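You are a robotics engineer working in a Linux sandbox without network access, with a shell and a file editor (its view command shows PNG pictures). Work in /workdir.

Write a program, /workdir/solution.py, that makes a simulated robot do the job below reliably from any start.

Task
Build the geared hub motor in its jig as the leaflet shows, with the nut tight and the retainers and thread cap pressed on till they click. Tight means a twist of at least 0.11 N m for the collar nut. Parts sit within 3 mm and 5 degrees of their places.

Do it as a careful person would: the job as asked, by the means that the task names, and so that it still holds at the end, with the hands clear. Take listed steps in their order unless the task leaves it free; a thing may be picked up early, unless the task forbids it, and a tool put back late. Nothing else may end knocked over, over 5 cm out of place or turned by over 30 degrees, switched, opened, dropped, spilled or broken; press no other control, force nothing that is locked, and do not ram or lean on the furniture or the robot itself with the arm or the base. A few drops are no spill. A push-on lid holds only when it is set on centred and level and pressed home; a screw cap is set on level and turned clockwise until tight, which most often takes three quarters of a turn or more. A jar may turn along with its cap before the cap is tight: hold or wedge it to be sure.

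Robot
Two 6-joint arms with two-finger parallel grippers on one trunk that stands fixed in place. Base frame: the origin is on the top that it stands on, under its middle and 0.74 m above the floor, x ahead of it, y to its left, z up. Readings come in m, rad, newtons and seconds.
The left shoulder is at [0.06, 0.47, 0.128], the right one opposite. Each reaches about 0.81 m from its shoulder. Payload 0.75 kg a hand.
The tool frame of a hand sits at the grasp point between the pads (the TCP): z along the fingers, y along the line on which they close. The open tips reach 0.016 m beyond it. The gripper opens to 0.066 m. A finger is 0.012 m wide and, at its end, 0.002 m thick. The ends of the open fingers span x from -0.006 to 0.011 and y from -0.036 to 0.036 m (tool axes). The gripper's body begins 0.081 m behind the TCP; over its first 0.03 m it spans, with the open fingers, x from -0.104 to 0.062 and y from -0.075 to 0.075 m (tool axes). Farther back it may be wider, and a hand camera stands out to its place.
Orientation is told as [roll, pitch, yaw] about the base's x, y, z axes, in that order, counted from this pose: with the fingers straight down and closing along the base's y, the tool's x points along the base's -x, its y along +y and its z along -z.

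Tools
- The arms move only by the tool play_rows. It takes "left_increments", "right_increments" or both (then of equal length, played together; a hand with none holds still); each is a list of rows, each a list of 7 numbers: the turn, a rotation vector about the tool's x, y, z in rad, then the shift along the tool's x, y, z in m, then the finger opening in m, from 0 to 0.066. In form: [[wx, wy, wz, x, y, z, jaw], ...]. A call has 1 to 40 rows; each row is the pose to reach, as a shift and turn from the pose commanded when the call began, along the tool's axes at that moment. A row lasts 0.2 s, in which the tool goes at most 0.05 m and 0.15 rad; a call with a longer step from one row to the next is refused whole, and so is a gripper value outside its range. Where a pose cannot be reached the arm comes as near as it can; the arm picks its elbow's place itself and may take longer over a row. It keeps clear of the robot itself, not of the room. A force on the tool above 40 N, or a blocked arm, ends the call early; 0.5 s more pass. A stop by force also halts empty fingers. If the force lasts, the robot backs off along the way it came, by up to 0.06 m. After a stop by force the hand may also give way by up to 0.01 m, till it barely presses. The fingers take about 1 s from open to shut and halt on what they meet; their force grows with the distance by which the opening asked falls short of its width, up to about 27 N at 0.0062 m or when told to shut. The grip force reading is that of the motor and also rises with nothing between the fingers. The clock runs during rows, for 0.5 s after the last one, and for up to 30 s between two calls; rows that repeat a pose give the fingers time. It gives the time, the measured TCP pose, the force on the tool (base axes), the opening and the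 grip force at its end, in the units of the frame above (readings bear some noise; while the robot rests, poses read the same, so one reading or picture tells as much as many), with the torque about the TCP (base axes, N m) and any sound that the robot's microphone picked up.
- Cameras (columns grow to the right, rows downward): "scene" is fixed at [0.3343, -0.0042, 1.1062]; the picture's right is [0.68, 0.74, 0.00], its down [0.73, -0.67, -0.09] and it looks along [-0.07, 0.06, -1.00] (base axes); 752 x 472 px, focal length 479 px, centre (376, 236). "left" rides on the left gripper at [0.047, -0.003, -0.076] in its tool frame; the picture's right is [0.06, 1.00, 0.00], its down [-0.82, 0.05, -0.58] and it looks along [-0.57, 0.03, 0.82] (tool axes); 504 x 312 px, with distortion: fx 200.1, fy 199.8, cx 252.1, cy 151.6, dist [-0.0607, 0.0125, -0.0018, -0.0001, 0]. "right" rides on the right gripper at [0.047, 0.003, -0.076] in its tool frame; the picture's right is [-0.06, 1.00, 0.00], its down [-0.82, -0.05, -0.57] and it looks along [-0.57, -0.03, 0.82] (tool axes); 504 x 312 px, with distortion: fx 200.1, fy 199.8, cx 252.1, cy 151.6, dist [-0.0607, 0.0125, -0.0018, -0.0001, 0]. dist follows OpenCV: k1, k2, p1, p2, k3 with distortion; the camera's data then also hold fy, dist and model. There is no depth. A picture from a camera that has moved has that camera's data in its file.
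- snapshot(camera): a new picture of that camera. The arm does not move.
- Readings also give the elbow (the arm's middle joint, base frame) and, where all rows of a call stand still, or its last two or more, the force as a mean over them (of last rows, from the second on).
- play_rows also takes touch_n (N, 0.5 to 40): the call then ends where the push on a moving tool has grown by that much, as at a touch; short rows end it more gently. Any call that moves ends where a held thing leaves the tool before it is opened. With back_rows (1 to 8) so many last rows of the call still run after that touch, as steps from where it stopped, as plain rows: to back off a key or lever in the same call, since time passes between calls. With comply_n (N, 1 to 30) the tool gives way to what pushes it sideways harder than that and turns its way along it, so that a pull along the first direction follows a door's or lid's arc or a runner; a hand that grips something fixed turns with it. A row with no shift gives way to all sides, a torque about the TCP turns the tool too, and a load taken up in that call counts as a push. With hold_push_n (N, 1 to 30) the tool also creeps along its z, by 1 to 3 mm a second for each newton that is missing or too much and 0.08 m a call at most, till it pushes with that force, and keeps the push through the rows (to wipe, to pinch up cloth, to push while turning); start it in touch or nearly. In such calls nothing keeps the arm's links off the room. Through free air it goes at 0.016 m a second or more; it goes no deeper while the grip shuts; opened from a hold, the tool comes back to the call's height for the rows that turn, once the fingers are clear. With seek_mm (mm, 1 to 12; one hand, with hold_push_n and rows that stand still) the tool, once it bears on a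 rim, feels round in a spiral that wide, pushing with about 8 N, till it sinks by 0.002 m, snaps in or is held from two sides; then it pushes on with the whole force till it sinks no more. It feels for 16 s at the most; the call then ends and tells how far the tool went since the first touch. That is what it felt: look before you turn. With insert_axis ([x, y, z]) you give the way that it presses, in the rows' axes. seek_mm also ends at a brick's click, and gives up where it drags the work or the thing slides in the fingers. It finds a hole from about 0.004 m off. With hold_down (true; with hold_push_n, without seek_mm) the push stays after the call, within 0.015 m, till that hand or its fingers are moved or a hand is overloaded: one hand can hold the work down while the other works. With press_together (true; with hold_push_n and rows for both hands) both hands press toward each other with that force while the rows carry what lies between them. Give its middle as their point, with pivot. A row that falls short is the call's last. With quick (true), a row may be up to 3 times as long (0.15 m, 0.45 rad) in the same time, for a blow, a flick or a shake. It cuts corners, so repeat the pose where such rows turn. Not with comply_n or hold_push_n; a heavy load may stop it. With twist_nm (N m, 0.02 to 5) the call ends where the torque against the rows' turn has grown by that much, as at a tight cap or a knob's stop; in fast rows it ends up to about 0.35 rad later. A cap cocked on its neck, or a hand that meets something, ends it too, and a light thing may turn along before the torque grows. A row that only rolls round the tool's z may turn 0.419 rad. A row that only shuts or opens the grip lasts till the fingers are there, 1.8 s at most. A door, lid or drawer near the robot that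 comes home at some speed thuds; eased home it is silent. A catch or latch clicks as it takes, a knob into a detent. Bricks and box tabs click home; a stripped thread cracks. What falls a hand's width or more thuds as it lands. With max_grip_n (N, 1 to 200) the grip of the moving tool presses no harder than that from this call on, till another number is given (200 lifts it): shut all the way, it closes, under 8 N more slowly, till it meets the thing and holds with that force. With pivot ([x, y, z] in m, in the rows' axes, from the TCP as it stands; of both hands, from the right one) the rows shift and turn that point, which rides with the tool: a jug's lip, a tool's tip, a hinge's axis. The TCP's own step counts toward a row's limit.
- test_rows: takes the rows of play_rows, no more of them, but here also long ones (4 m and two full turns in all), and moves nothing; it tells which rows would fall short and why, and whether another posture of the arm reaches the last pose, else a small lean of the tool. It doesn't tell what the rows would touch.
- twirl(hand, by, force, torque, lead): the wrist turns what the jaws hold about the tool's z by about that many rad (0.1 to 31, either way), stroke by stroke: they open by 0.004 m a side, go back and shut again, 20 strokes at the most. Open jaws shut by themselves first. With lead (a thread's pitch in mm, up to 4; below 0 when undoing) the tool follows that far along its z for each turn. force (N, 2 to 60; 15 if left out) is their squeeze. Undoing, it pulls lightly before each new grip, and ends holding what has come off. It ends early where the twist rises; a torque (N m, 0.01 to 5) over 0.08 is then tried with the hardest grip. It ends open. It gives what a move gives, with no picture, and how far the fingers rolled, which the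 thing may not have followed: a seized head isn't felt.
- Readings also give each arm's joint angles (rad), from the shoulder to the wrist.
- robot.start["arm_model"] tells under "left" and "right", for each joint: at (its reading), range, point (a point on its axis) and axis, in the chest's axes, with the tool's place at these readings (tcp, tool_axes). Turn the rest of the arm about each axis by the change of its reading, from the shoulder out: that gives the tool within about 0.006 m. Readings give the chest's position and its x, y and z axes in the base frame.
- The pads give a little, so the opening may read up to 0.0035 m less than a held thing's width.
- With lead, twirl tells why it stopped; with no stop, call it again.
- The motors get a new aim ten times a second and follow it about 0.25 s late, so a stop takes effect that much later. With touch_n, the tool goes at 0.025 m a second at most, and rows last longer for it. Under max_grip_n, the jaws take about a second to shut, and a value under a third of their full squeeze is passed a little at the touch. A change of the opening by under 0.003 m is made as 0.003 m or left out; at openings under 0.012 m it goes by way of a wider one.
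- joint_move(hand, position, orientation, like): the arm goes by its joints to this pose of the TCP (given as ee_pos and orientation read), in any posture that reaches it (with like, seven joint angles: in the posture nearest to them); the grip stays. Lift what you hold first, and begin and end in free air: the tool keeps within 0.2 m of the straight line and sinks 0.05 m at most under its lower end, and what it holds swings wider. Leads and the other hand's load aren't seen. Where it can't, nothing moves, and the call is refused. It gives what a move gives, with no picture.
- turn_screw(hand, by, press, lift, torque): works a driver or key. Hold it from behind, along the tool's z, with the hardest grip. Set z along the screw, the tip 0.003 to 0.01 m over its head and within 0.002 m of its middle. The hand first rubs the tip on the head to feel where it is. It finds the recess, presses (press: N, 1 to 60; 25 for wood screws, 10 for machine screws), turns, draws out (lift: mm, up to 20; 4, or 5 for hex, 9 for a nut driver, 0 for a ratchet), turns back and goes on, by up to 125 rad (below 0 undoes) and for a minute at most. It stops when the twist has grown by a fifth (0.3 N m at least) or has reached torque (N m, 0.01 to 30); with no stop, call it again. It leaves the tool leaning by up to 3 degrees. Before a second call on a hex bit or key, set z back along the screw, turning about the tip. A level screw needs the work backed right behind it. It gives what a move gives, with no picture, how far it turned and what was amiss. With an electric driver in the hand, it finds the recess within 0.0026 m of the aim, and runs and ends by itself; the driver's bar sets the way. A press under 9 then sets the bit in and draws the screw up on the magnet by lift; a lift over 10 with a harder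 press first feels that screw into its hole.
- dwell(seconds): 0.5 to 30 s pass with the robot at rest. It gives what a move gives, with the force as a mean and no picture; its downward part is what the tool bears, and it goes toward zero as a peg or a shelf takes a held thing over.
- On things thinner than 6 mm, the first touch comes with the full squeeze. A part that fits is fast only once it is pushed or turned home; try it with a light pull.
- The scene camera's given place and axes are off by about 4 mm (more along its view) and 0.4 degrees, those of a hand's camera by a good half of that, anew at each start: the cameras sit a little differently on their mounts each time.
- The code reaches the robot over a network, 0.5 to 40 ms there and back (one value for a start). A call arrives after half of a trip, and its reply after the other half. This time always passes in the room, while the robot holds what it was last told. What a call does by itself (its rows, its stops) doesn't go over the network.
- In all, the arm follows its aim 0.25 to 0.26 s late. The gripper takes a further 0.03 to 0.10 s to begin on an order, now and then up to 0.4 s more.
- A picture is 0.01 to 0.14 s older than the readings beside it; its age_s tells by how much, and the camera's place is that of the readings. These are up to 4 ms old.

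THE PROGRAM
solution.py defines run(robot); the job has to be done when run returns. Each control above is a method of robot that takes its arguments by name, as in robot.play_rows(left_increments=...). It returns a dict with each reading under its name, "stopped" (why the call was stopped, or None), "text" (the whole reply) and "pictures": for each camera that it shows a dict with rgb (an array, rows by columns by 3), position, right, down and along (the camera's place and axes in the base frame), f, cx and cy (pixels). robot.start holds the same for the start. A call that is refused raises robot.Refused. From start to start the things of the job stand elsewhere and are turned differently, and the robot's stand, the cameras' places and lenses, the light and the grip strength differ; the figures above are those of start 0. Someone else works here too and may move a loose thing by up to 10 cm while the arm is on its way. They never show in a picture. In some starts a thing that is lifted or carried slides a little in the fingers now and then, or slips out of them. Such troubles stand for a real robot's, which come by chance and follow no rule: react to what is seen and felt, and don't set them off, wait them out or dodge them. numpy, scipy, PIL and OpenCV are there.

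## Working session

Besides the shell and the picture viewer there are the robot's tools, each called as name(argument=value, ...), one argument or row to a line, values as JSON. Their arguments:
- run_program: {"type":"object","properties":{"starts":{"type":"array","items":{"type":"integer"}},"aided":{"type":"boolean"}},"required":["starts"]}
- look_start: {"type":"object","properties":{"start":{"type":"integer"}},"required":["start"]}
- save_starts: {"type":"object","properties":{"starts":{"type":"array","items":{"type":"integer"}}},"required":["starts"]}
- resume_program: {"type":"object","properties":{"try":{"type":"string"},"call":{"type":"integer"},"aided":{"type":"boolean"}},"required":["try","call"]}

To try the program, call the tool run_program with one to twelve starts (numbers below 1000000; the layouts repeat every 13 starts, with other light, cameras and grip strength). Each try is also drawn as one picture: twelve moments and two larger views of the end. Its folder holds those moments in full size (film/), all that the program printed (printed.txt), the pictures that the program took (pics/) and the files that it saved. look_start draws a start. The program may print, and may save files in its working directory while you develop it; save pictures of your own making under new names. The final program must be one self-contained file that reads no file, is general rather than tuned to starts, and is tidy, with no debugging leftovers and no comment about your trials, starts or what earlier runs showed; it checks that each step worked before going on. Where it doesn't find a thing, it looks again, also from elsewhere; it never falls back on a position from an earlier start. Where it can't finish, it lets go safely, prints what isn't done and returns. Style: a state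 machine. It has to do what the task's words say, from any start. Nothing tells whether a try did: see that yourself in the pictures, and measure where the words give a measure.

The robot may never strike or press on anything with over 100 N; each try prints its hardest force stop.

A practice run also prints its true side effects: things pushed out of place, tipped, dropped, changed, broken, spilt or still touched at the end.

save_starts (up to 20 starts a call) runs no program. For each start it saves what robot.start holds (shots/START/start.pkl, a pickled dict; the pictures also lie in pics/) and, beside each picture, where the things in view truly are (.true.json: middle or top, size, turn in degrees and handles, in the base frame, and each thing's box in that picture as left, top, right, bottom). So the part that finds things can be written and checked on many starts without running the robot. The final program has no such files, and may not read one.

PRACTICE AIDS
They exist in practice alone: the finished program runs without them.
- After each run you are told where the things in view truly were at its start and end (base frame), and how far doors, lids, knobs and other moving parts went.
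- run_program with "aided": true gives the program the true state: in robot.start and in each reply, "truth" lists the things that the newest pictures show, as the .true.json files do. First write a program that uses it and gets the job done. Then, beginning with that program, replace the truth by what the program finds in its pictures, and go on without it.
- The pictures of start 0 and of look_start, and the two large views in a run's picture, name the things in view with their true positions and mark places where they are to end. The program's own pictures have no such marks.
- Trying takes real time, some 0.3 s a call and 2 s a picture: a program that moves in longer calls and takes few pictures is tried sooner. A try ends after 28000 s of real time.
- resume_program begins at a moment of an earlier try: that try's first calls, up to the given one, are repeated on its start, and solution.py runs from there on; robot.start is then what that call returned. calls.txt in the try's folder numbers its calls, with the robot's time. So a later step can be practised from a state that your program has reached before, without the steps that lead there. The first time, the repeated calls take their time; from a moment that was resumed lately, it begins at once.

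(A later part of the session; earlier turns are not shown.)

```bash
cd /workdir && cat src/90_machine.py
```

```text
# ---------------------------------------------------------------- the state machine

class State(enum.Enum):
    SURVEY = enum.auto()
    CHOOSE = enum.auto()
    SEARCH = enum.auto()
    INSPECT = enum.auto()
    REACH = enum.auto()
    GRASP = enum.auto()
    CARRY = enum.auto()
    ALIGN = enum.auto()
    INSERT = enum.auto()
    RELEASE = enum.auto()
    CHECK = enum.auto()
    PRESS = enum.auto()
    TIGHTEN = enum.auto()
    SET_ASIDE = enum.auto()
    REVIEW = enum.auto()
    RECOVER = enum.auto()
    FINISH = enum.auto()


# How often a state may be entered for one step.
PATIENCE = {State.SURVEY: 3, State.CHOOSE: 30, State.SEARCH: 9, State.ALIGN: 36, State.INSERT: 22, State.PRESS: 7, State.TIGHTEN: 4}
USUAL_PATIENCE = 14
# What is tried when a part will not go in: a shift (mm) and a turn (degrees). After each round it is set aside and taken anew.
NUDGES = [(0, 0, 0), (0, 0, 0), (1.2, 0, 5), (-1.2, 0, -5), (0, 1.2, 10), (0, -1.2, -10),
          (0, 0, 0), (0, 0, 0), (1.7, 1.7, 15), (-1.7, -1.7, -15), (1.7, -1.7, 3), (-1.7, 1.7, -3)]
ROUND = 6
LIGHT_PUSH, FIRM_PUSH, HARD_PUSH = 4.5, 13, 27
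SEAT_TOLERANCE, TILT_TOLERANCE, PRESSABLE_TILT = 2.2 * MM, 4 * DEG, 16 * DEG
STROKE = 240 * DEG


class Builder:
    """Takes the steps of the leaflet in their order. Each state is a method that returns the next one."""

    def __init__(self, robot):
        self.robot = robot
        self.cell = Cell(robot)
        self.planner = Planner(self.cell)
        self.state, self.done, self.trouble, self.abandoned = State.SURVEY, 0, None, False
        self.begin_step()

    def begin_step(self):
        self.visits = dict.fromkeys(State, 0)
        self.plan, self.lost, self.leads, self.touched, self.fastened = None, None, [], False, False
        self.searches, self.misses, self.nudges, self.unseen, self.height = 0, 0, 0, 0, 0.0
        self.planner.barred.clear()
        for arm in self.cell.arms.values():
            arm.sounds.clear()

    def run(self):
        while self.state is not State.FINISH:
            self.visits[self.state] += 1
            if self.visits[self.state] > PATIENCE.get(self.state, USUAL_PATIENCE):
                self.state = self.give_up()
                continue
            try:
                self.state = getattr(self, self.state.name.lower())()
            except (Setback, self.robot.Refused) as trouble:
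                self.state, self.trouble = State.RECOVER, str(trouble)
        self.finish()

    @property
    def step(self):
        return STEPS[self.done]

    @property
    def arm(self):
        return self.plan.arm

    @property
    def part(self):
        return self.plan.part

    @property
    def seat(self):
        return self.plan.seat

    # ---- finding the parts

    def survey(self):
        """Look over the bench from above, then from lower down between the things, and learn the arms' errors on the way."""
        cell = self.cell
        shift = np.array([0.015, 0, 0.01]) * (self.visits[State.SURVEY] - 1)
        for arm in cell.arms.values():
            arm.bend()
        views = cell.sweep(HIGH_VIEWS, shift)
        cell.calibrate(views)
        cell.take_stock(views)
        if not {"axle", "bell", "shell"} & set(cell.missing()):
            views += cell.sweep(LOW_VIEWS, shift)
            cell.calibrate(views)
            cell.take_stock(views)
        return State.SURVEY if {"jig", "axle", "bell", "shell"} & set(cell.missing()) else State.CHOOSE

    def choose(self):
        """Plan the next step. A part that lies astray or out of reach first goes to a better place."""
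        if self.abandoned or self.done == len(STEPS):
            return State.FINISH
        step = self.step
        if step.kind in self.cell.missing():
            return State.INSPECT if self.leads else State.SEARCH
        astray, loose = (self.cell.having(step.kind, status) for status in (Status.ASTRAY, Status.LOOSE))
        for self.planner.slack in (1.0, 0.2):
            self.plan = (None if astray else self.planner.direct(step)) or self.planner.detour(step, (astray + loose)[0])
            if self.plan:
                return State.REACH
        return self.lose((astray + loose)[0], "lies where no arm can take it")

    def search(self):
        """Look for a missing part: round the place where it was last seen, then all over the bench."""
        cell, kind = self.cell, self.step.kind
        self.searches += 1
        point = (self.lost or cell.having("jig")[0]).pose.p * [1, 1, 0.4]
        if self.searches % 3 == 1:
            self.leads = cell.leads(kind, cell.sight(point, 0.27, count=3), point, point[:2] - 0.18, point[:2] + 0.18)
        else:
            stations = LOW_VIEWS if self.searches % 2 else HIGH_VIEWS
            self.leads = cell.leads(kind, cell.sweep(stations, np.array([0.005, 0, 0]) * self.searches), point)
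        return State.CHOOSE

    def inspect(self):
        """Look closely at what may be the missing part. The longer it has been missing, the less is asked."""
        cell, part = self.cell, self.leads.pop(0)
        part.home = part.home or self.lost and self.lost.home
        cell.admit(part)
        support = cell.confirm(part, cell.sight(part.middle, 0.13 + part.shape.radius + part.shape.height / 2, count=3))
        if support < (0.58 if part.status is Status.ASTRAY and part.shape.radius < SMALL else 0.33) * 0.92 ** self.searches:
            cell.dismiss(part)
        return State.CHOOSE

    def lose(self, part, how="was not where it should be"):
        self.cell.dismiss(part)
        self.trouble, self.lost, self.plan = f"the {part.kind} {how}", part, None
        self.leads, self.searches, self.misses = [], 0, 0
        return State.SEARCH

    # ---- taking a part

    def reach(self):
        """Bring the open hand over the part, and see whether it is still there."""
        arm, part, grasp = self.arm, self.part, self.plan.grasp
        self.cell.make_way_for(arm)
        arm.jaw = opening(part.kind)
        arm.travel(grasp.moved(self.planner.lift(part) * (UP - at_height(grasp.R[:, 2], 0))), self.cell.posts())
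        fit = self.cell.fit_standing(part, [self.cell.look(arm)])
        if fit.support < LEAST_SUPPORT:
            return self.lose(part)
        part.pose = fit.pose
        if part.status is Status.LOOSE:
            part.home = upright(fit.pose.p, yaw_of(fit.pose))
        if strides(grasp, self.plan.grasp, 5 * MM, 8 * DEG) > 1:
            return State.CHOOSE
        for further in (0, 2 * MM, 4 * MM):
            grasp = self.plan.grasp.moved(further * heading(arm.bearing(part.pose.p)))
            if arm.may_go(*(self.over(grasp, by) for by in np.linspace(self.planner.lift(part), 0, 5))):
                self.plan.held = grasp.inverse() @ part.stand
                return State.GRASP
        self.planner.barred += [self.plan.grasp] * 2
        return State.CHOOSE

    def over(self, pose, by):
        """Where the hand goes to from a grip: a part on a peg or in a seat has to rise straight."""
        return self.arm.over(pose, by) if self.part.pose.p[2] < 4 * MM else raised(pose, by)

    def grasp(self):
        """Take the part, a little deeper after each miss, and lift it."""
        arm, part, grip = self.arm, self.part, GRIPS[self.part.kind]
        goal = raised(self.plan.grasp, -0.7 * MM * self.misses)
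        above = self.over(goal, np.max(part.posts(), 0)[2] - goal.apply(TIP)[2] + 7 * MM)
        arm.line(above)
        arm.settle(above, across=1.5 * MM, tries=2)
        arm.line(goal, 0.006)
        if arm.pose.p[2] - goal.p[2] > 4.5 * MM:
            raise Setback(f"the fingers met something on their way to the {part.kind}")
        arm.settle(goal, across=1 * MM, height=1 * MM, tries=5)
        arm.grip(0.0, grip.force)
        if not self.holding():
            self.misses += 1
            raise Setback(f"the fingers did not get the {part.kind}")
        view = self.cell.look(arm)
        self.cell.follow([part], [view], standing_freedom(part, 2 * MM))
        hold = (view.pose @ arm.model.fingers).inverse() @ part.pose
        if not grip.offset:
            hold.p[1] -= hold.apply(UP * grip.height * MM)[1]
        lifted, arm.slack.weight = self.over(arm.pose, self.planner.lift(part)), grip.weight
        arm.line(lifted, 0.008)
        if lifted.p[2] - arm.pose.p[2] > 14 * MM:
            arm.line(goal, 0.008, learn=False)
            raise Setback(f"the {part.kind} would not come free")
        self.plan.held, part.status, self.touched = hold, Status.HELD, False
        return State.CARRY

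    def holding(self):
        return self.arm.jaw == 0 and abs(self.arm.width - GRIPS[self.part.kind].width * MM) < 4 * MM

    def carried(self):
        """Where the part is, as far as the hand can tell."""
        return self.arm.pose @ self.plan.hold

    def look_at_hold(self):
        """Measure how the part sits in the fingers."""
        arm, part = self.arm, self.part
        if not self.holding():
            raise Setback(f"the {part.kind} has left the fingers")
        view = self.cell.look(arm)
        hand = view.pose @ arm.model.fingers
        part.pose = hand @ self.plan.held
        fit = self.cell.fit_held(part, hand, view, self.touched)
        if fit.support > LEAST_SUPPORT:
            part.pose, self.plan.held = fit.pose, hand.inverse() @ fit.pose
        arm.load = load_balls(part.shape, self.plan.held)
        return view

    # ---- fitting a part

    def carry(self):
        self.look_at_hold()
        if not self.planner.turn_anew(self.plan):
            self.trouble = f"the {self.part.kind} cannot be fitted as it is held"
            return State.SET_ASIDE
        self.height = self.seat.step.entry * MM
        self.arm.travel(self.plan.hand(self.height + HOVER), self.cell.posts(), 0.7)
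        return State.ALIGN

    def nudged(self, z):
        x, y, twist = NUDGES[self.nudges % len(NUDGES)]
        return self.plan.hand(z, twist * DEG).moved(np.array([x, y, 0]) * MM)

    def align(self):
        """Bring the part level and centred just over where it has to go in."""
        arm, view = self.arm, self.look_at_hold()
        if self.seat.base.kind == "carrier" and self.nudges:
            self.cell.follow_carrier([view], 0.5)
        if self.seat.miss(self.carried().p) > 6 * MM and self.height < self.seat.step.entry * MM - 1 * MM:
            arm.rise(self.seat.step.entry * MM + HOVER - self.carried().p[2])
            self.height = self.seat.step.entry * MM
        near = self.nudged(self.height + 3.5 * MM)
        if tilt_of(self.seat.pose.inverse() @ self.carried()) > 4 * DEG and self.visits[State.ALIGN] % 3:
            arm.line(raised(near, 6 * MM), 0.005)
            return State.ALIGN
        arm.line(near, 0.004)
        arm.settle(near, self.plan.hold.p, tries=4)
        return State.INSERT

    def insert(self):
        """Feel the part into its opening with a light push, then take it down more firmly and in longer steps."""
        arm, step, point = self.arm, self.seat.step, self.plan.hold.p
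        started = (step.started + 0.1 * (self.nudges % ROUND)) * MM
        firm, self.touched = min(FIRM_PUSH, GRIPS[step.kind].force / 2), True
        for floor, stride, most in ((max(started - 0.8 * MM, self.height - 3 * MM), GENTLE_STRIDE, LIGHT_PUSH),
                                    (self.height - 8 * MM, GENTLE_STRIDE, firm), (0, 8 * MM, firm)):
            arm.feed(self.nudged, point, max(floor, step.let_go * MM), stride, most)
            z = self.carried().p[2]
            if z > floor + 0.8 * MM:
                break
        if z < started:
            return State.RELEASE
        self.trouble = f"the {step.kind} would not go in"
        self.height = min(z, step.entry * MM)
        arm.line(self.nudged(self.height + 9 * MM), 0.004, learn=False)
        return self.try_again(State.ALIGN)

    def try_again(self, state):
        self.nudges += 1
        return state if self.nudges % ROUND else State.SET_ASIDE

    def release(self):
        arm, part, seat = self.arm, self.part, self.seat
        held = self.carried()
        if seat.step.base == "bench":
            part.pose, part.status = upright(at_height(held.p, seat.pose.p[2]), yaw_of(held)), Status.LOOSE
        else:
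            part.pose, part.status = seat.at(held.p[2]) @ upright((0, 0, 0), yaw_of(held) - yaw_of(seat.pose)), Status.FITTED
        self.unseen = 0
        arm.ease()
        arm.unload(opening(part.kind))
        arm.line(self.plan.hand(seat.step.entry * MM + HOVER), 0.012, learn=False)
        if tilt_of(self.plan.slant) > TILT_TOLERANCE:
            self.lose(part, "would not stand upright")
            self.leads = [part]
            return State.INSPECT
        return State.CHECK if part.status is Status.FITTED else State.REVIEW

    def look_at_work(self, low, high):
        """Views of the work between two heights; the axle and the carrier are followed in them."""
        cell = self.cell
        middle = at_height(cell.having("jig")[0].pose.p, (low + high) / 2)
        views = cell.sight(middle, 0.135 + high - middle[2], self.arm, 2 + 2 * self.unseen)
        if self.step.kind != "axle":
            cell.follow_axle(views)
        if self.step.base == "carrier":
            cell.follow_carrier(views)
        return views

    def review(self):
        """See anew where the seat is, before a part that was set aside is tried again."""
        views = self.look_at_work(self.step.entry * MM, self.step.entry * MM)
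        if self.step.base not in ("axle", "carrier"):
            self.cell.follow(self.cell.having(self.step.base, Status.FITTED), views, freedom([1 * MM, 1 * MM, 0]))
        return State.CHOOSE

    def check(self):
        """See how the part sits, and what it still needs."""
        step, part, seat = self.step, self.part, self.seat
        self.fastened |= any("snap" in sound for arm in self.cell.arms.values() for sound in arm.sounds)
        secured = self.fastened or step.fastening in (Fastening.NONE, Fastening.PUSH)
        left_at, yaw = max(part.pose.p[2], step.seat * MM), yaw_of(part.pose)
        top = (step.seat * MM if part.kind == "shell" else left_at) + part.shape.height
        axle_next = secured and any(later.base == "axle" for later in STEPS[self.done + 1:][:1])
        views = self.look_at_work(top, max(top, AXLE_TOP * MM * axle_next))
        heights = np.linspace(step.seat * MM, left_at, int((left_at - step.seat * MM) / 0.005 + 1.7))
        fit = self.cell.fit_seated(part, [seat.at(z) @ upright((0, 0, 0), yaw - yaw_of(seat.pose)) for z in heights], views)
        if fit.support < LEAST_SUPPORT:
            self.unseen += 1
            return State.CHECK if self.unseen < 2 else self.lose(part)
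        part.pose, self.trouble = fit.pose, f"the {part.kind} would not go home"
        tilt = tilt_of(fit.pose) - 0.6 * MM / part.shape.radius
        levelled = step.fastening is Fastening.PUSH and self.visits[State.PRESS] < 3
        if not self.fastened and (seat.miss(fit.pose.p) > 4 * MM or tilt > (PRESSABLE_TILT if levelled else TILT_TOLERANCE)):
            part.status = Status.ASTRAY
            return State.CHOOSE
        if step.fastening is Fastening.THREAD and not secured:
            return State.TIGHTEN
        if not secured or fit.pose.p[2] > step.seat * MM + SEAT_TOLERANCE or (levelled and tilt > TILT_TOLERANCE):
            return State.PRESS
        home = at_height(fit.pose.p, step.seat * MM)
        part.pose = Pose(home, fit.pose.R) if part.kind == "axle" else upright(home, yaw_of(fit.pose))
        self.done, self.trouble = self.done + 1, None
        self.begin_step()
        return State.CHOOSE

    def press(self):
        """Push the part home with the fingertips."""
        step, part = self.step, self.part
        top, floor = part.top, step.seat * MM + part.shape.height
        clear = max(top[2] + 0.015, step.entry * MM + HOVER)
        arm, hold = self.planner.prod(part, floor, clear)

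        def track(z):
            return Pose(at_height(top, z)) @ hold.inverse()

        self.plan.arm = arm
        self.cell.make_way_for(arm)
        arm.grip(GRIPS[part.kind].prod * MM)
        arm.travel(track(clear), self.cell.posts())
        self.cell.look(arm)
        arm.line(track(top[2] + 4 * MM), 0.005)
        arm.settle(track(top[2] + 4 * MM), hold.p)
        most = HARD_PUSH + 3 * (self.visits[State.PRESS] > 1)
        arm.feed(track, hold.p, floor, 4 * MM, most, most if step.fastening is Fastening.CLICK else FIRM_PUSH)
        part.pose = raised(part.pose, min(arm.pose.apply(hold.p)[2] - top[2], 0))
        arm.ease()
        arm.line(track(clear), 0.012, learn=False)
        return State.CHECK

    def tighten(self):
        """Turn the nut down stroke by stroke with an upright hand, until the twist says that it is tight."""
        nut, seat = self.part, self.step.seat * MM
        arm = self.plan.arm = self.planner.wrench(nut)
        self.cell.make_way_for(arm)
        arm.jaw = opening("nut")
        azimuth = arm.bearing(nut.top) + STROKE / 2
        azimuth += wrap(yaw_of(nut.pose) - azimuth, 60 * DEG)
        arm.travel(hand_at(at_height(nut.top, AXLE_TOP * MM + 0.016), attitude(azimuth), NUT_AXIS), self.cell.posts())
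        self.cell.follow([nut], [self.cell.look(arm)], freedom([1 * MM, 1 * MM, 0.5 * MM], [0, 0, 12 * DEG]))
        azimuth += wrap(yaw_of(nut.pose) - azimuth, 60 * DEG)
        for stroke in range(13):
            goal = hand_at(nut.pose.p + UP * 5.5 * MM, attitude(azimuth), NUT_AXIS)
            if stroke == 0:
                arm.line(goal, 0.005)
            arm.settle(goal, NUT_AXIS, across=1 * MM, height=1.2 * MM)
            arm.grip(0.0)
            if not self.holding():
                raise Setback("the fingers did not get the nut by its flats")
            turned = self.stroke(nut.pose.p[2] - seat > 3 * MM)
            z = max(seat, nut.pose.p[2] - THREAD_PITCH * turned / (2 * np.pi))
            nut.pose = upright(at_height(nut.pose.p, z), yaw_of(nut.pose) - turned)
            arm.grip(opening("nut"))
            if self.fastened:
                break
            azimuth += wrap(yaw_of(nut.pose) - azimuth, 60 * DEG)
            arm.spin(-turned)
        arm.rise(0.035)
        return State.CHECK

    def stroke(self, running_free):
        """One clockwise stroke; the steps get shorter as the twist grows."""
        arm, turned, twist = self.arm, 0.0, 0.0
        while turned < STROKE - 1 * DEG or twist > 0.1 and turned < STROKE + 30 * DEG:
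            by = (6 if twist > 0.1 else 120 if running_free else 20) * DEG
            arm.spin(by)
            turned, twist = turned + by, arm.torque[2]
            if twist > TIGHT:
                arm.play([arm.aim] * 4)
                if arm.torque[2] > TIGHT - 0.02:
                    self.fastened = True
                    arm.spin(-2 * DEG)
                    break
        return turned

    # ---- when something goes wrong

    def guided(self):
        """Whether the held part is on the way into its seat."""
        point = self.carried().p
        return self.seat.miss(point) < 6 * MM and point[2] < self.seat.step.entry * MM + 2 * HOVER

    def set_aside(self):
        """Take the held part to the bench, which sets it level again."""
        if self.guided():
            self.arm.line(self.plan.hand(self.seat.step.entry * MM + HOVER), 0.008, learn=False)
        self.part.pose = self.carried()
        self.plan = self.planner.detour(self.step, self.part, self.plan) or self.plan
        return State.CARRY

    def recover(self):
        """Back off, and go on from what the hand has."""
        if self.plan is None:
            return State.CHOOSE if self.cell.having("jig") else State.SURVEY
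        arm, part = self.arm, self.part
        if part.status is not Status.HELD:
            if arm.jaw == 0:
                arm.unload(opening(part.kind))
            arm.line(self.over(arm.pose, 0.03), 0.01, learn=False)
            if part.status is Status.FITTED:
                return State.CHECK
            self.planner.barred.append(self.plan.grasp)
            return State.CHOOSE if self.misses < 3 else self.lose(part)
        part.pose, guided, self.touched = self.carried(), self.guided(), True
        if self.holding():
            self.height = min(part.pose.p[2], self.seat.step.entry * MM)
            arm.rise(0.01)
            return self.try_again(State.ALIGN if guided else State.CARRY)
        if guided:
            return State.RELEASE
        arm.unload(opening(part.kind))
        arm.rise(0.02)
        return self.lose(part, "slipped out of the fingers")

    def give_up(self):
        """End the work; a part that is still held is first taken to the bench."""
        self.trouble = self.trouble or f"too many tries to {self.state.name.lower()}"
        if self.abandoned or not self.cell.having(self.step.kind, Status.HELD):
            return State.FINISH
        self.abandoned, self.visits = True, dict.fromkeys(State, 0)
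        return State.SET_ASIDE

    def let_go(self):
        """Lower the held part until it bears on something, and open the hand."""
        arm, start = self.arm, self.carried()
        arm.feed(lambda z: raised(start, z - start.p[2]) @ self.plan.hold.inverse(), self.plan.hold.p, 0.0, 6 * MM, LIGHT_PUSH)
        self.part.pose, self.part.status = self.carried(), Status.ASTRAY
        arm.ease()
        arm.unload(opening(self.part.kind))
        arm.rise(0.04)

    def finish(self):
        """Clear the hands away, and say what is not done."""
        chores = [functools.partial(self.cell.park, arm) for arm in sorted(self.cell.arms.values(), key=lambda arm: abs(arm.pose.p[1]))]
        for chore in [self.let_go] * any(part.status is Status.HELD for part in self.cell.parts) + chores:
            try:
                chore()
            except (Setback, self.robot.Refused) as trouble:
                print(f"While clearing the hands away, {trouble}.")
        if self.done < len(STEPS):
            print(f"Stopped: {self.trouble}. Not fitted: {', '.join(step.kind for step in STEPS[self.done:])}.")
        else:
            print("The hub motor is built.")


def run(robot):
    Builder(robot).run()
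```

```bash
cd /workdir && cat src/10_geometry.py src/20_model.py
```

```text
import copy
import enum
import functools
import itertools
from dataclasses import dataclass

import cv2
import numpy as np
from scipy.spatial.transform import Rotation

MM = 1e-3
DEG = np.pi / 180
UP = np.array([0.0, 0.0, 1.0])
HANDS = ("left", "right")
JOINTS = [0, 1, 3, 4, 5, 6]
FINGERS_DOWN = np.diag([-1.0, 1.0, -1.0])


# ---------------------------------------------------------------- geometry

def turn(vector):
    """Rotation matrix of a rotation vector."""
    return cv2.Rodrigues(np.asarray(vector, float).reshape(3, 1))[0]


def turn_of(matrix):
    """Rotation vector of a rotation matrix."""
    return Rotation.from_matrix(matrix).as_rotvec()


def unit(vector):
    return vector / np.linalg.norm(vector, axis=-1, keepdims=True)


def wrap(angle, period=2 * np.pi):
    return (angle + period / 2) % period - period / 2


def angle_about(axis, a, b):
    """The turn about an axis that takes direction a towards direction b."""
    return np.arctan2(np.linalg.det([axis, a, b]), a @ b - (axis @ a) * (axis @ b))


def heading(angle):
    return np.array([np.cos(angle), np.sin(angle), 0.0])


def at_height(point, z):
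    return np.array([point[0], point[1], z])


def attitude(azimuth, lean=0.0, roll=0.0):
    """Tool axes with the camera facing azimuth; a positive lean tips the fingers that way."""
    return turn(UP * azimuth) @ turn([roll, 0, 0]) @ turn([0, -lean, 0]) @ FINGERS_DOWN


def azimuth_of(pose):
    return np.arctan2(pose.R[1, 1], pose.R[0, 1]) - np.pi / 2


def yaw_of(pose):
    return np.arctan2(pose.R[1, 0], pose.R[0, 0])


def tilt_of(pose):
    return np.arccos(np.clip(pose.R[2, 2], -1, 1))


def upright(point, yaw=0.0):
    return Pose(point, turn(UP * yaw))


def raised(pose, by):
    return pose.moved(UP * by)


class Pose:
    """A rigid frame: origin p, axes in the columns of R."""

    def __init__(self, p=(0, 0, 0), R=None):
        self.p = np.array(p, float)
        self.R = np.eye(3) if R is None else np.array(R, float)

    def __matmul__(self, other):
        return Pose(self.p + self.R @ other.p, self.R @ other.R)

    def squared(self):
        """The same pose with its axes set at right angles again."""
        left, _, right = np.linalg.svd(self.R)
        return Pose(self.p, left @ right)

    def inverse(self):
        return Pose(-self.R.T @ self.p, self.R.T)

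    def apply(self, points):
        return np.asarray(points) @ self.R.T + self.p

    def local(self, points):
        return (np.asarray(points) - self.p) @ self.R

    def moved(self, step):
        """Shifted by step[:3] and turned about its origin by step[3:], in the outer axes."""
        return Pose(self.p + step[:3], turn(step[3:6]) @ self.R if len(step) > 3 else self.R)

    def minus(self, other):
        """The step that takes the other pose to this one."""
        return np.r_[self.p - other.p, turn_of(self.R @ other.R.T)]


def slopes(function, size, step=1e-5):
    """Value and Jacobian of a vector function at zero."""
    value = function(np.zeros(size))
    return value, np.stack([(function(e * step) - value) / step for e in np.eye(size)], -1)


class View:
    """A picture with its lens and the camera's pose (axes: right, down, along)."""

    def __init__(self, picture):
        self.rgb = np.ascontiguousarray(picture["rgb"])
        self.focal = np.array([picture["f"], picture.get("fy", picture["f"])])
        self.centre = np.array([picture["cx"], picture["cy"]])
        self.dist = np.array(picture.get("dist", np.zeros(5)), float)
        self.read = Pose(picture["position"], np.transpose([picture[k] for k in ("right", "down", "along")])).squared()
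        self.pose = self.read
        self.covered = np.zeros(self.rgb.shape[:2], np.uint8)

    @functools.lru_cache(6)
    def smooth(self):
        return cv2.GaussianBlur(self.rgb.astype(np.float32), (0, 0), 0.6)

    def gradient(self):
        return np.dstack([cv2.Sobel(self.smooth(), -1, *order, scale=1 / 8) for order in ((1, 0), (0, 1))])

    def shrunk(self, factor):
        view = copy.copy(self)
        view.rgb, view.covered = (cv2.resize(image, None, None, factor, factor, cv2.INTER_AREA) for image in (self.rgb, self.covered))
        view.focal, view.centre = self.focal * factor, (self.centre + 0.5) * factor - 0.5
        return view

    def bend(self, x, y):
        k1, k2, p1, p2, k3 = self.dist.tolist()
        r2 = np.minimum(x * x + y * y, 3.0)
        gain = 1 + r2 * (k1 + r2 * (k2 + r2 * k3))
        return (x * gain + 2 * p1 * x * y + p2 * (r2 + 2 * x * x),
                y * gain + p1 * (r2 + 2 * y * y) + 2 * p2 * x * y)

    def pixels(self, points):
        local = self.pose.local(points)
        depth = np.maximum(local[..., 2], 1e-4)
        return np.stack(self.bend(local[..., 0] / depth, local[..., 1] / depth), -1) * self.focal + self.centre

    def rays(self, pixels):
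        """Directions of pixels in the camera's own axes, with unit depth."""
        seen = (np.asarray(pixels, float) - self.centre) / self.focal
        flat = seen.copy()
        for _ in range(10):
            flat += seen - np.stack(self.bend(flat[..., 0], flat[..., 1]), -1)
        return np.concatenate([flat, np.ones_like(flat[..., :1])], -1)

    def on_level(self, pixels, z):
        rays = self.rays(pixels) @ self.pose.R.T
        return self.pose.p + rays * ((z - self.pose.p[2]) / rays[..., 2:])

    def sees(self, points, margin=3):
        """Which of the points lie in the picture and clear of the fingers."""
        pixels = np.rint(self.pixels(points)).astype(int)
        inside = np.clip(pixels, margin, np.array(self.covered.shape[::-1]) - 1 - margin)
        return (pixels == inside).all(-1) & (self.covered[inside[..., 1], inside[..., 0]] == 0)


def sample(image, pixels, mode=cv2.INTER_LINEAR):
    """Image values at an array of pixel positions."""
    grid = np.asarray(pixels, np.float32)
    flat = grid.reshape(-1, grid.shape[-2], 2)
    return cv2.remap(image, flat, None, mode).reshape(grid.shape[:-1] + image.shape[2:])


def level_grid(low, high, pitch, z):
    xs, ys = np.arange(low[0], high[0], pitch), np.arange(low[1], high[1], pitch)
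    return np.stack(np.broadcast_arrays(xs[:, None], ys[None], z), -1)


# ---------------------------------------------------------------- arm model and self-calibration

CAMERA_ON_HAND = np.array([0.047, 0.0, -0.076])
LINK_MASSES = (0.8, 0.32, 0.4, 0.12, 0.55)
ERROR_SPREAD = np.r_[np.array([0.6, 0.6, 0.6, 3, 3, 4]) * DEG,   # joint offsets
                     np.array([0.08, 0.15, 0.3]) * DEG,          # bending per N m
                     [2 * MM] * 3, [0.3 * DEG] * 2,              # place of the arm's foot
                     [1 * MM] * 2,                               # link lengths
                     [4 * MM] * 3, [0.3 * DEG] * 3]              # camera mount
READING_NOISE = np.r_[[0.2 * MM] * 3, [0.05 * DEG] * 3]
FEATURE_NOISE = 0.6 / 200
MAP_PITCH = 0.8 * MM
BENCH_LOW, BENCH_HIGH = np.array([-0.10, -0.56]), np.array([0.43, 0.56])


class ArmModel:
    """Kinematics of one arm, and the errors that lie between its readings and its true pose."""

    def __init__(self, start, hand):
        model = start["arm_model"][hand]
        chest = np.array(start["chest position"])
        self.home = np.array(model["at"])[JOINTS]
        self.limits = np.array(model["range"])[JOINTS]
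        self.points = np.array(model["point"])[JOINTS] + chest
        self.axes = unit(np.array(model["axis"])[JOINTS])
        self.tool = Pose(np.array(model["tcp"]) + chest, np.transpose(model["tool_axes"])).squared()
        self.mount = Pose(CAMERA_ON_HAND)
        self.fingers = Pose()
        self.forget()

    def forget(self):
        self.errors = np.zeros(len(ERROR_SPREAD))
        self.certainty = np.diag(ERROR_SPREAD ** -2.0)

    def chain(self, q):
        """Tool pose, joint points and joint axes."""
        frame, points, axes = Pose(), [], []
        for point, axis, angle in zip(self.points, self.axes, q - self.home):
            points.append(frame.apply(point))
            axes.append(frame.R @ axis)
            R = turn(axis * angle)
            frame = frame @ Pose(point - R @ point, R)
        return frame @ self.tool, np.array(points), np.array(axes)

    def forward(self, q):
        return self.chain(q)[0]

    def jacobian(self, q, point=None):
        tool, points, axes = self.chain(q)
        return np.vstack([np.cross(axes, (tool.p if point is None else point) - points).T, axes.T])

    def solve(self, goal, q, forward=None):
        """Joint angles near q that give the goal, and the distance that remains."""
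        q = np.array(q, float)
        for _ in range(50):
            gap = goal.minus((forward or self.forward)(q))
            if np.abs(gap).max() < 2e-6:
                break
            J = self.jacobian(q)
            step = np.linalg.solve(J.T @ J + 1e-6 * np.eye(6), J.T @ gap)
            q += step * min(1.0, 0.3 / np.abs(step).max())
        return q, np.abs(gap).max()

    def rough_joints(self, goal):
        """Joint angles for a true pose of the hand in closed form, and the places of the elbow and the wrist."""
        shoulder, axes = self.points[1], self.axes
        upper, fore = self.points[2] - shoulder, self.points[4] - self.points[2]
        span = goal.apply(self.tool.local(self.points[4])) - shoulder
        bend = np.arccos(np.clip((span @ span - upper @ upper - fore @ fore) / 2 / np.sqrt(upper @ upper * (fore @ fore)), -1, 1))
        turns = np.zeros(6)
        turns[0] = angle_about(axes[0], upper + fore, span)
        turns[2] = bend - angle_about(axes[2], upper, fore)
        waist, elbow = turn(axes[0] * turns[0]), turn(axes[2] * turns[2])
        turns[1] = angle_about(axes[1], upper + elbow @ fore, span @ waist)
        lifted = waist @ turn(axes[1] * turns[1])
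        wrist = (lifted @ elbow).T @ goal.R @ self.tool.R.T
        before = angle_about(axes[4], axes[3], axes[5])
        turns[4] = np.sign(before) * np.arccos(np.clip(axes[3] @ wrist @ axes[5], -1, 1)) - before
        nod = turn(axes[4] * turns[4])
        turns[3] = angle_about(axes[3], nod @ axes[5], wrist @ axes[5])
        turns[5] = angle_about(axes[5], axes[4], wrist @ axes[4] @ turn(axes[3] * turns[3]) @ nod)
        return wrap(self.home + turns - self.errors[:6]), shoulder + lifted @ upper, shoulder + span

    def weight_torques(self, q):
        """The torque that the arm's own weight puts on each joint."""
        tool, points, axes = self.chain(q)
        centres = np.vstack([(points[1:5] + points[2:6]) / 2, tool.apply([-0.012, 0, -0.09])])
        levers = np.triu(np.ones((6, 5)), -1)[..., None] * (centres - points[:, None]) * np.array(LINK_MASSES)[:, None]
        moments = 9.81 * levers.sum(1)
        return moments[:, 0] * axes[:, 1] - moments[:, 1] * axes[:, 0]

    def load_torques(self, q, weight):
        """The torque that a weight in the hand puts on each joint."""
        return -weight * self.jacobian(q)[2]

    def true_tool(self, q, errors=None):
        e = self.errors if errors is None else errors
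        bent = q + e[:6]
        bent[[1, 2, 4]] += e[6:9] * self.weight_torques(q)[[1, 2, 4]]
        tool, points, _ = self.chain(bent)
        tool.p += e[14] * unit(points[2] - points[1]) + e[15] * unit(points[4] - points[2])
        tip = turn([e[12], e[13], 0])
        return Pose(points[0] - tip @ points[0] + e[9:12], tip) @ tool

    def true_camera(self, q, errors=None):
        e = self.errors if errors is None else errors
        return self.true_tool(q, e) @ self.mount.moved(e[16:22])

    def true_hand(self, q):
        """True pose of the grasp point between the finger pads."""
        return self.true_camera(q) @ self.fingers


def bench_mask(rgb):
    """Pixels that show the green bench top."""
    red, green, blue = cv2.split(cv2.GaussianBlur(rgb, (0, 0), 1).astype(np.float32) + 1)
    mask = ((green > 1.1 * red) & (green > 1.03 * blue) & (green > 60)).astype(np.uint8)
    return cv2.erode(cv2.morphologyEx(mask, cv2.MORPH_CLOSE, np.ones((3, 3))), np.ones((7, 7)))


def bench_features(view):
    """Stains on the bench top: their rays in the view and their descriptors seen from above."""
    foot = view.pose.p[:2]
    reach = min(0.36, 2.0 * view.pose.p[2])
    low, high = np.maximum(foot - reach, BENCH_LOW), np.minimum(foot + reach, BENCH_HIGH)
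    grid = level_grid(low, high, MAP_PITCH, 0.0).astype(np.float32)
    pixels = view.pixels(grid)
    shade = sample(np.log(view.rgb[..., 1].astype(np.float32) + 5), pixels, cv2.INTER_CUBIC)
    mask = sample(bench_mask(view.rgb), pixels, cv2.INTER_NEAREST)
    mask = (mask * (np.linalg.norm(grid[..., :2] - foot, axis=-1) < reach)).astype(np.float32)
    ground = cv2.GaussianBlur(shade * mask, (0, 0), 10) / (cv2.GaussianBlur(mask, (0, 0), 10) + 1e-4)
    image = np.clip(128 + 400 * cv2.GaussianBlur((shade - ground) * mask, (0, 0), 1.2), 0, 255).astype(np.uint8)
    sift = cv2.SIFT_create(contrastThreshold=0.02)
    found = {k.pt: k for k in sift.detect(image, cv2.erode(mask.astype(np.uint8), np.ones((7, 7)))) if k.size < 18}
    keys = sorted(found.values(), key=lambda k: -k.response)[:350]
    if not keys:
        return np.zeros((0, 3)), np.zeros((0, 128), np.float32)
    for key in keys:
        key.angle = 0
    keys, descriptors = sift.compute(image, keys)
    flat = low + (np.array([k.pt[::-1] for k in keys]) - 0.25) * MAP_PITCH
    local = view.pose.local(np.c_[flat, np.zeros(len(flat))])
    return local / local[:, 2:], descriptors


def on_bench(pose, rays):
    rays = rays @ pose.R.T
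    return pose.p - rays * (pose.p[2] / rays[:, 2:])


def match_features(a, b, radius):
    """Index pairs of the stains that two views share."""
    if min(len(a.stains), len(b.stains)) < 8:
        return [], []
    here, there = (on_bench(v.pose, v.stains)[:, :2] for v in (a, b))
    unlike = (a.looks ** 2).sum(1)[:, None] + (b.looks ** 2).sum(1) - 2 * a.looks @ b.looks.T
    unlike[np.linalg.norm(here[:, None] - there, axis=-1) > radius] = np.inf
    best = unlike.argmin(1)
    i = np.flatnonzero((unlike.argmin(0)[best] == np.arange(len(best))) & (unlike.min(1) < 230 ** 2))
    if len(i) < 9:
        return [], []
    _, inliers = cv2.findHomography(here[i] / MM, there[best[i]] / MM, cv2.RANSAC, 1.2)
    i = i[inliers[:, 0] > 0] if inliers is not None and inliers.sum() >= 9 else i[:0]
    return i, best[i]


class BenchMap:
    """The bench top's stains; views that share them give true camera poses and the arms' errors."""

    def __init__(self, models):
        self.models = models
        self.views = []

    def calibrate(self, views):
        """Adjust all survey views and both arm models together."""
        for model in self.models.values():
            model.forget()
        for radius in (0.06, 0.004):
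            for view in views:
                view.stains, view.looks = bench_features(view)
            links = [(a, b, *match_features(a, b, radius)) for n, a in enumerate(views) for b in views[:n]]
            links = [link for link in links if len(link[2])]
            result = self.adjust(views, links, (8, 8, 4, 2, 1, 1, 1), keep=radius < 0.01)
        self.views = list(views)
        return result

    def locate(self, view):
        """Refine a new view's pose on the map, and the model of its arm with it."""
        view.stains, view.looks = bench_features(view)
        links = [(old, view, *match_features(old, view, 0.006)) for old in self.views]
        links = sorted((link for link in links if len(link[2])), key=lambda link: -len(link[2]))[:4]
        return self.adjust([view], links, (3, 1, 1), keep=True) if links else (0, 0.0)

    def adjust(self, views, links, scales, keep):
        hands = sorted({view.hand for view in views})
        count = len(ERROR_SPREAD)
        slots = {id(view): np.arange(6) + 6 * n for n, view in enumerate(views)}
        slots.update({hand: np.arange(count) + 6 * len(views) + count * n for n, hand in enumerate(hands)})
        size = 6 * len(views) + count * len(hands)
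        errors = {hand: self.models[hand].errors.copy() for hand in hands}
        misses = np.zeros(0)
        for scale in scales:
            normal, pull, misses = np.zeros((size, size)), np.zeros(size), [np.zeros(0)]

            def add(index, J, value, weight):
                normal[np.ix_(index, index)] += J.T @ (J * weight[:, None])
                pull[index] -= J.T @ (weight * value)

            for hand in hands:
                model = self.models[hand]
                normal[np.ix_(slots[hand], slots[hand])] += model.certainty
                pull[slots[hand]] -= model.certainty @ (errors[hand] - model.errors)
            for view in views:
                model, e = self.models[view.hand], errors[view.hand]
                gap, J = slopes(lambda d: view.pose.minus(model.true_camera(view.q, e + d)), count)
                add(np.r_[slots[id(view)], slots[view.hand]], np.c_[np.eye(6), J], gap, READING_NOISE ** -2.0)
            for a, b, i, j in links:
                def transfer(d):
                    seen = b.pose.moved(d[6:]).local(on_bench(a.pose.moved(d[:6]), a.stains[i]))
                    return (seen[:, :2] / seen[:, 2:] - b.stains[j, :2]).ravel()

                gap, J = slopes(transfer, 12)
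                miss = np.linalg.norm(gap.reshape(-1, 2), axis=1) / FEATURE_NOISE
                weight = np.repeat(FEATURE_NOISE ** -2 / (1 + (miss / scale) ** 2), 2)
                misses.append(miss)
                if id(a) in slots:
                    add(np.r_[slots[id(a)], slots[id(b)]], J, gap, weight)
                else:
                    add(slots[id(b)], J[:, 6:], gap, weight)
            step = np.linalg.solve(normal, pull)
            for view in views:
                view.pose = view.pose.moved(step[slots[id(view)]])
            for hand in hands:
                errors[hand] += step[slots[hand]]
        if keep:
            spread = np.linalg.inv(normal)
            for hand in hands:
                self.models[hand].errors = errors[hand]
                self.models[hand].certainty = np.linalg.inv(spread[np.ix_(slots[hand], slots[hand])])
        misses = np.concatenate(misses)
        return len(misses), np.median(misses) if len(misses) else 0.0
```

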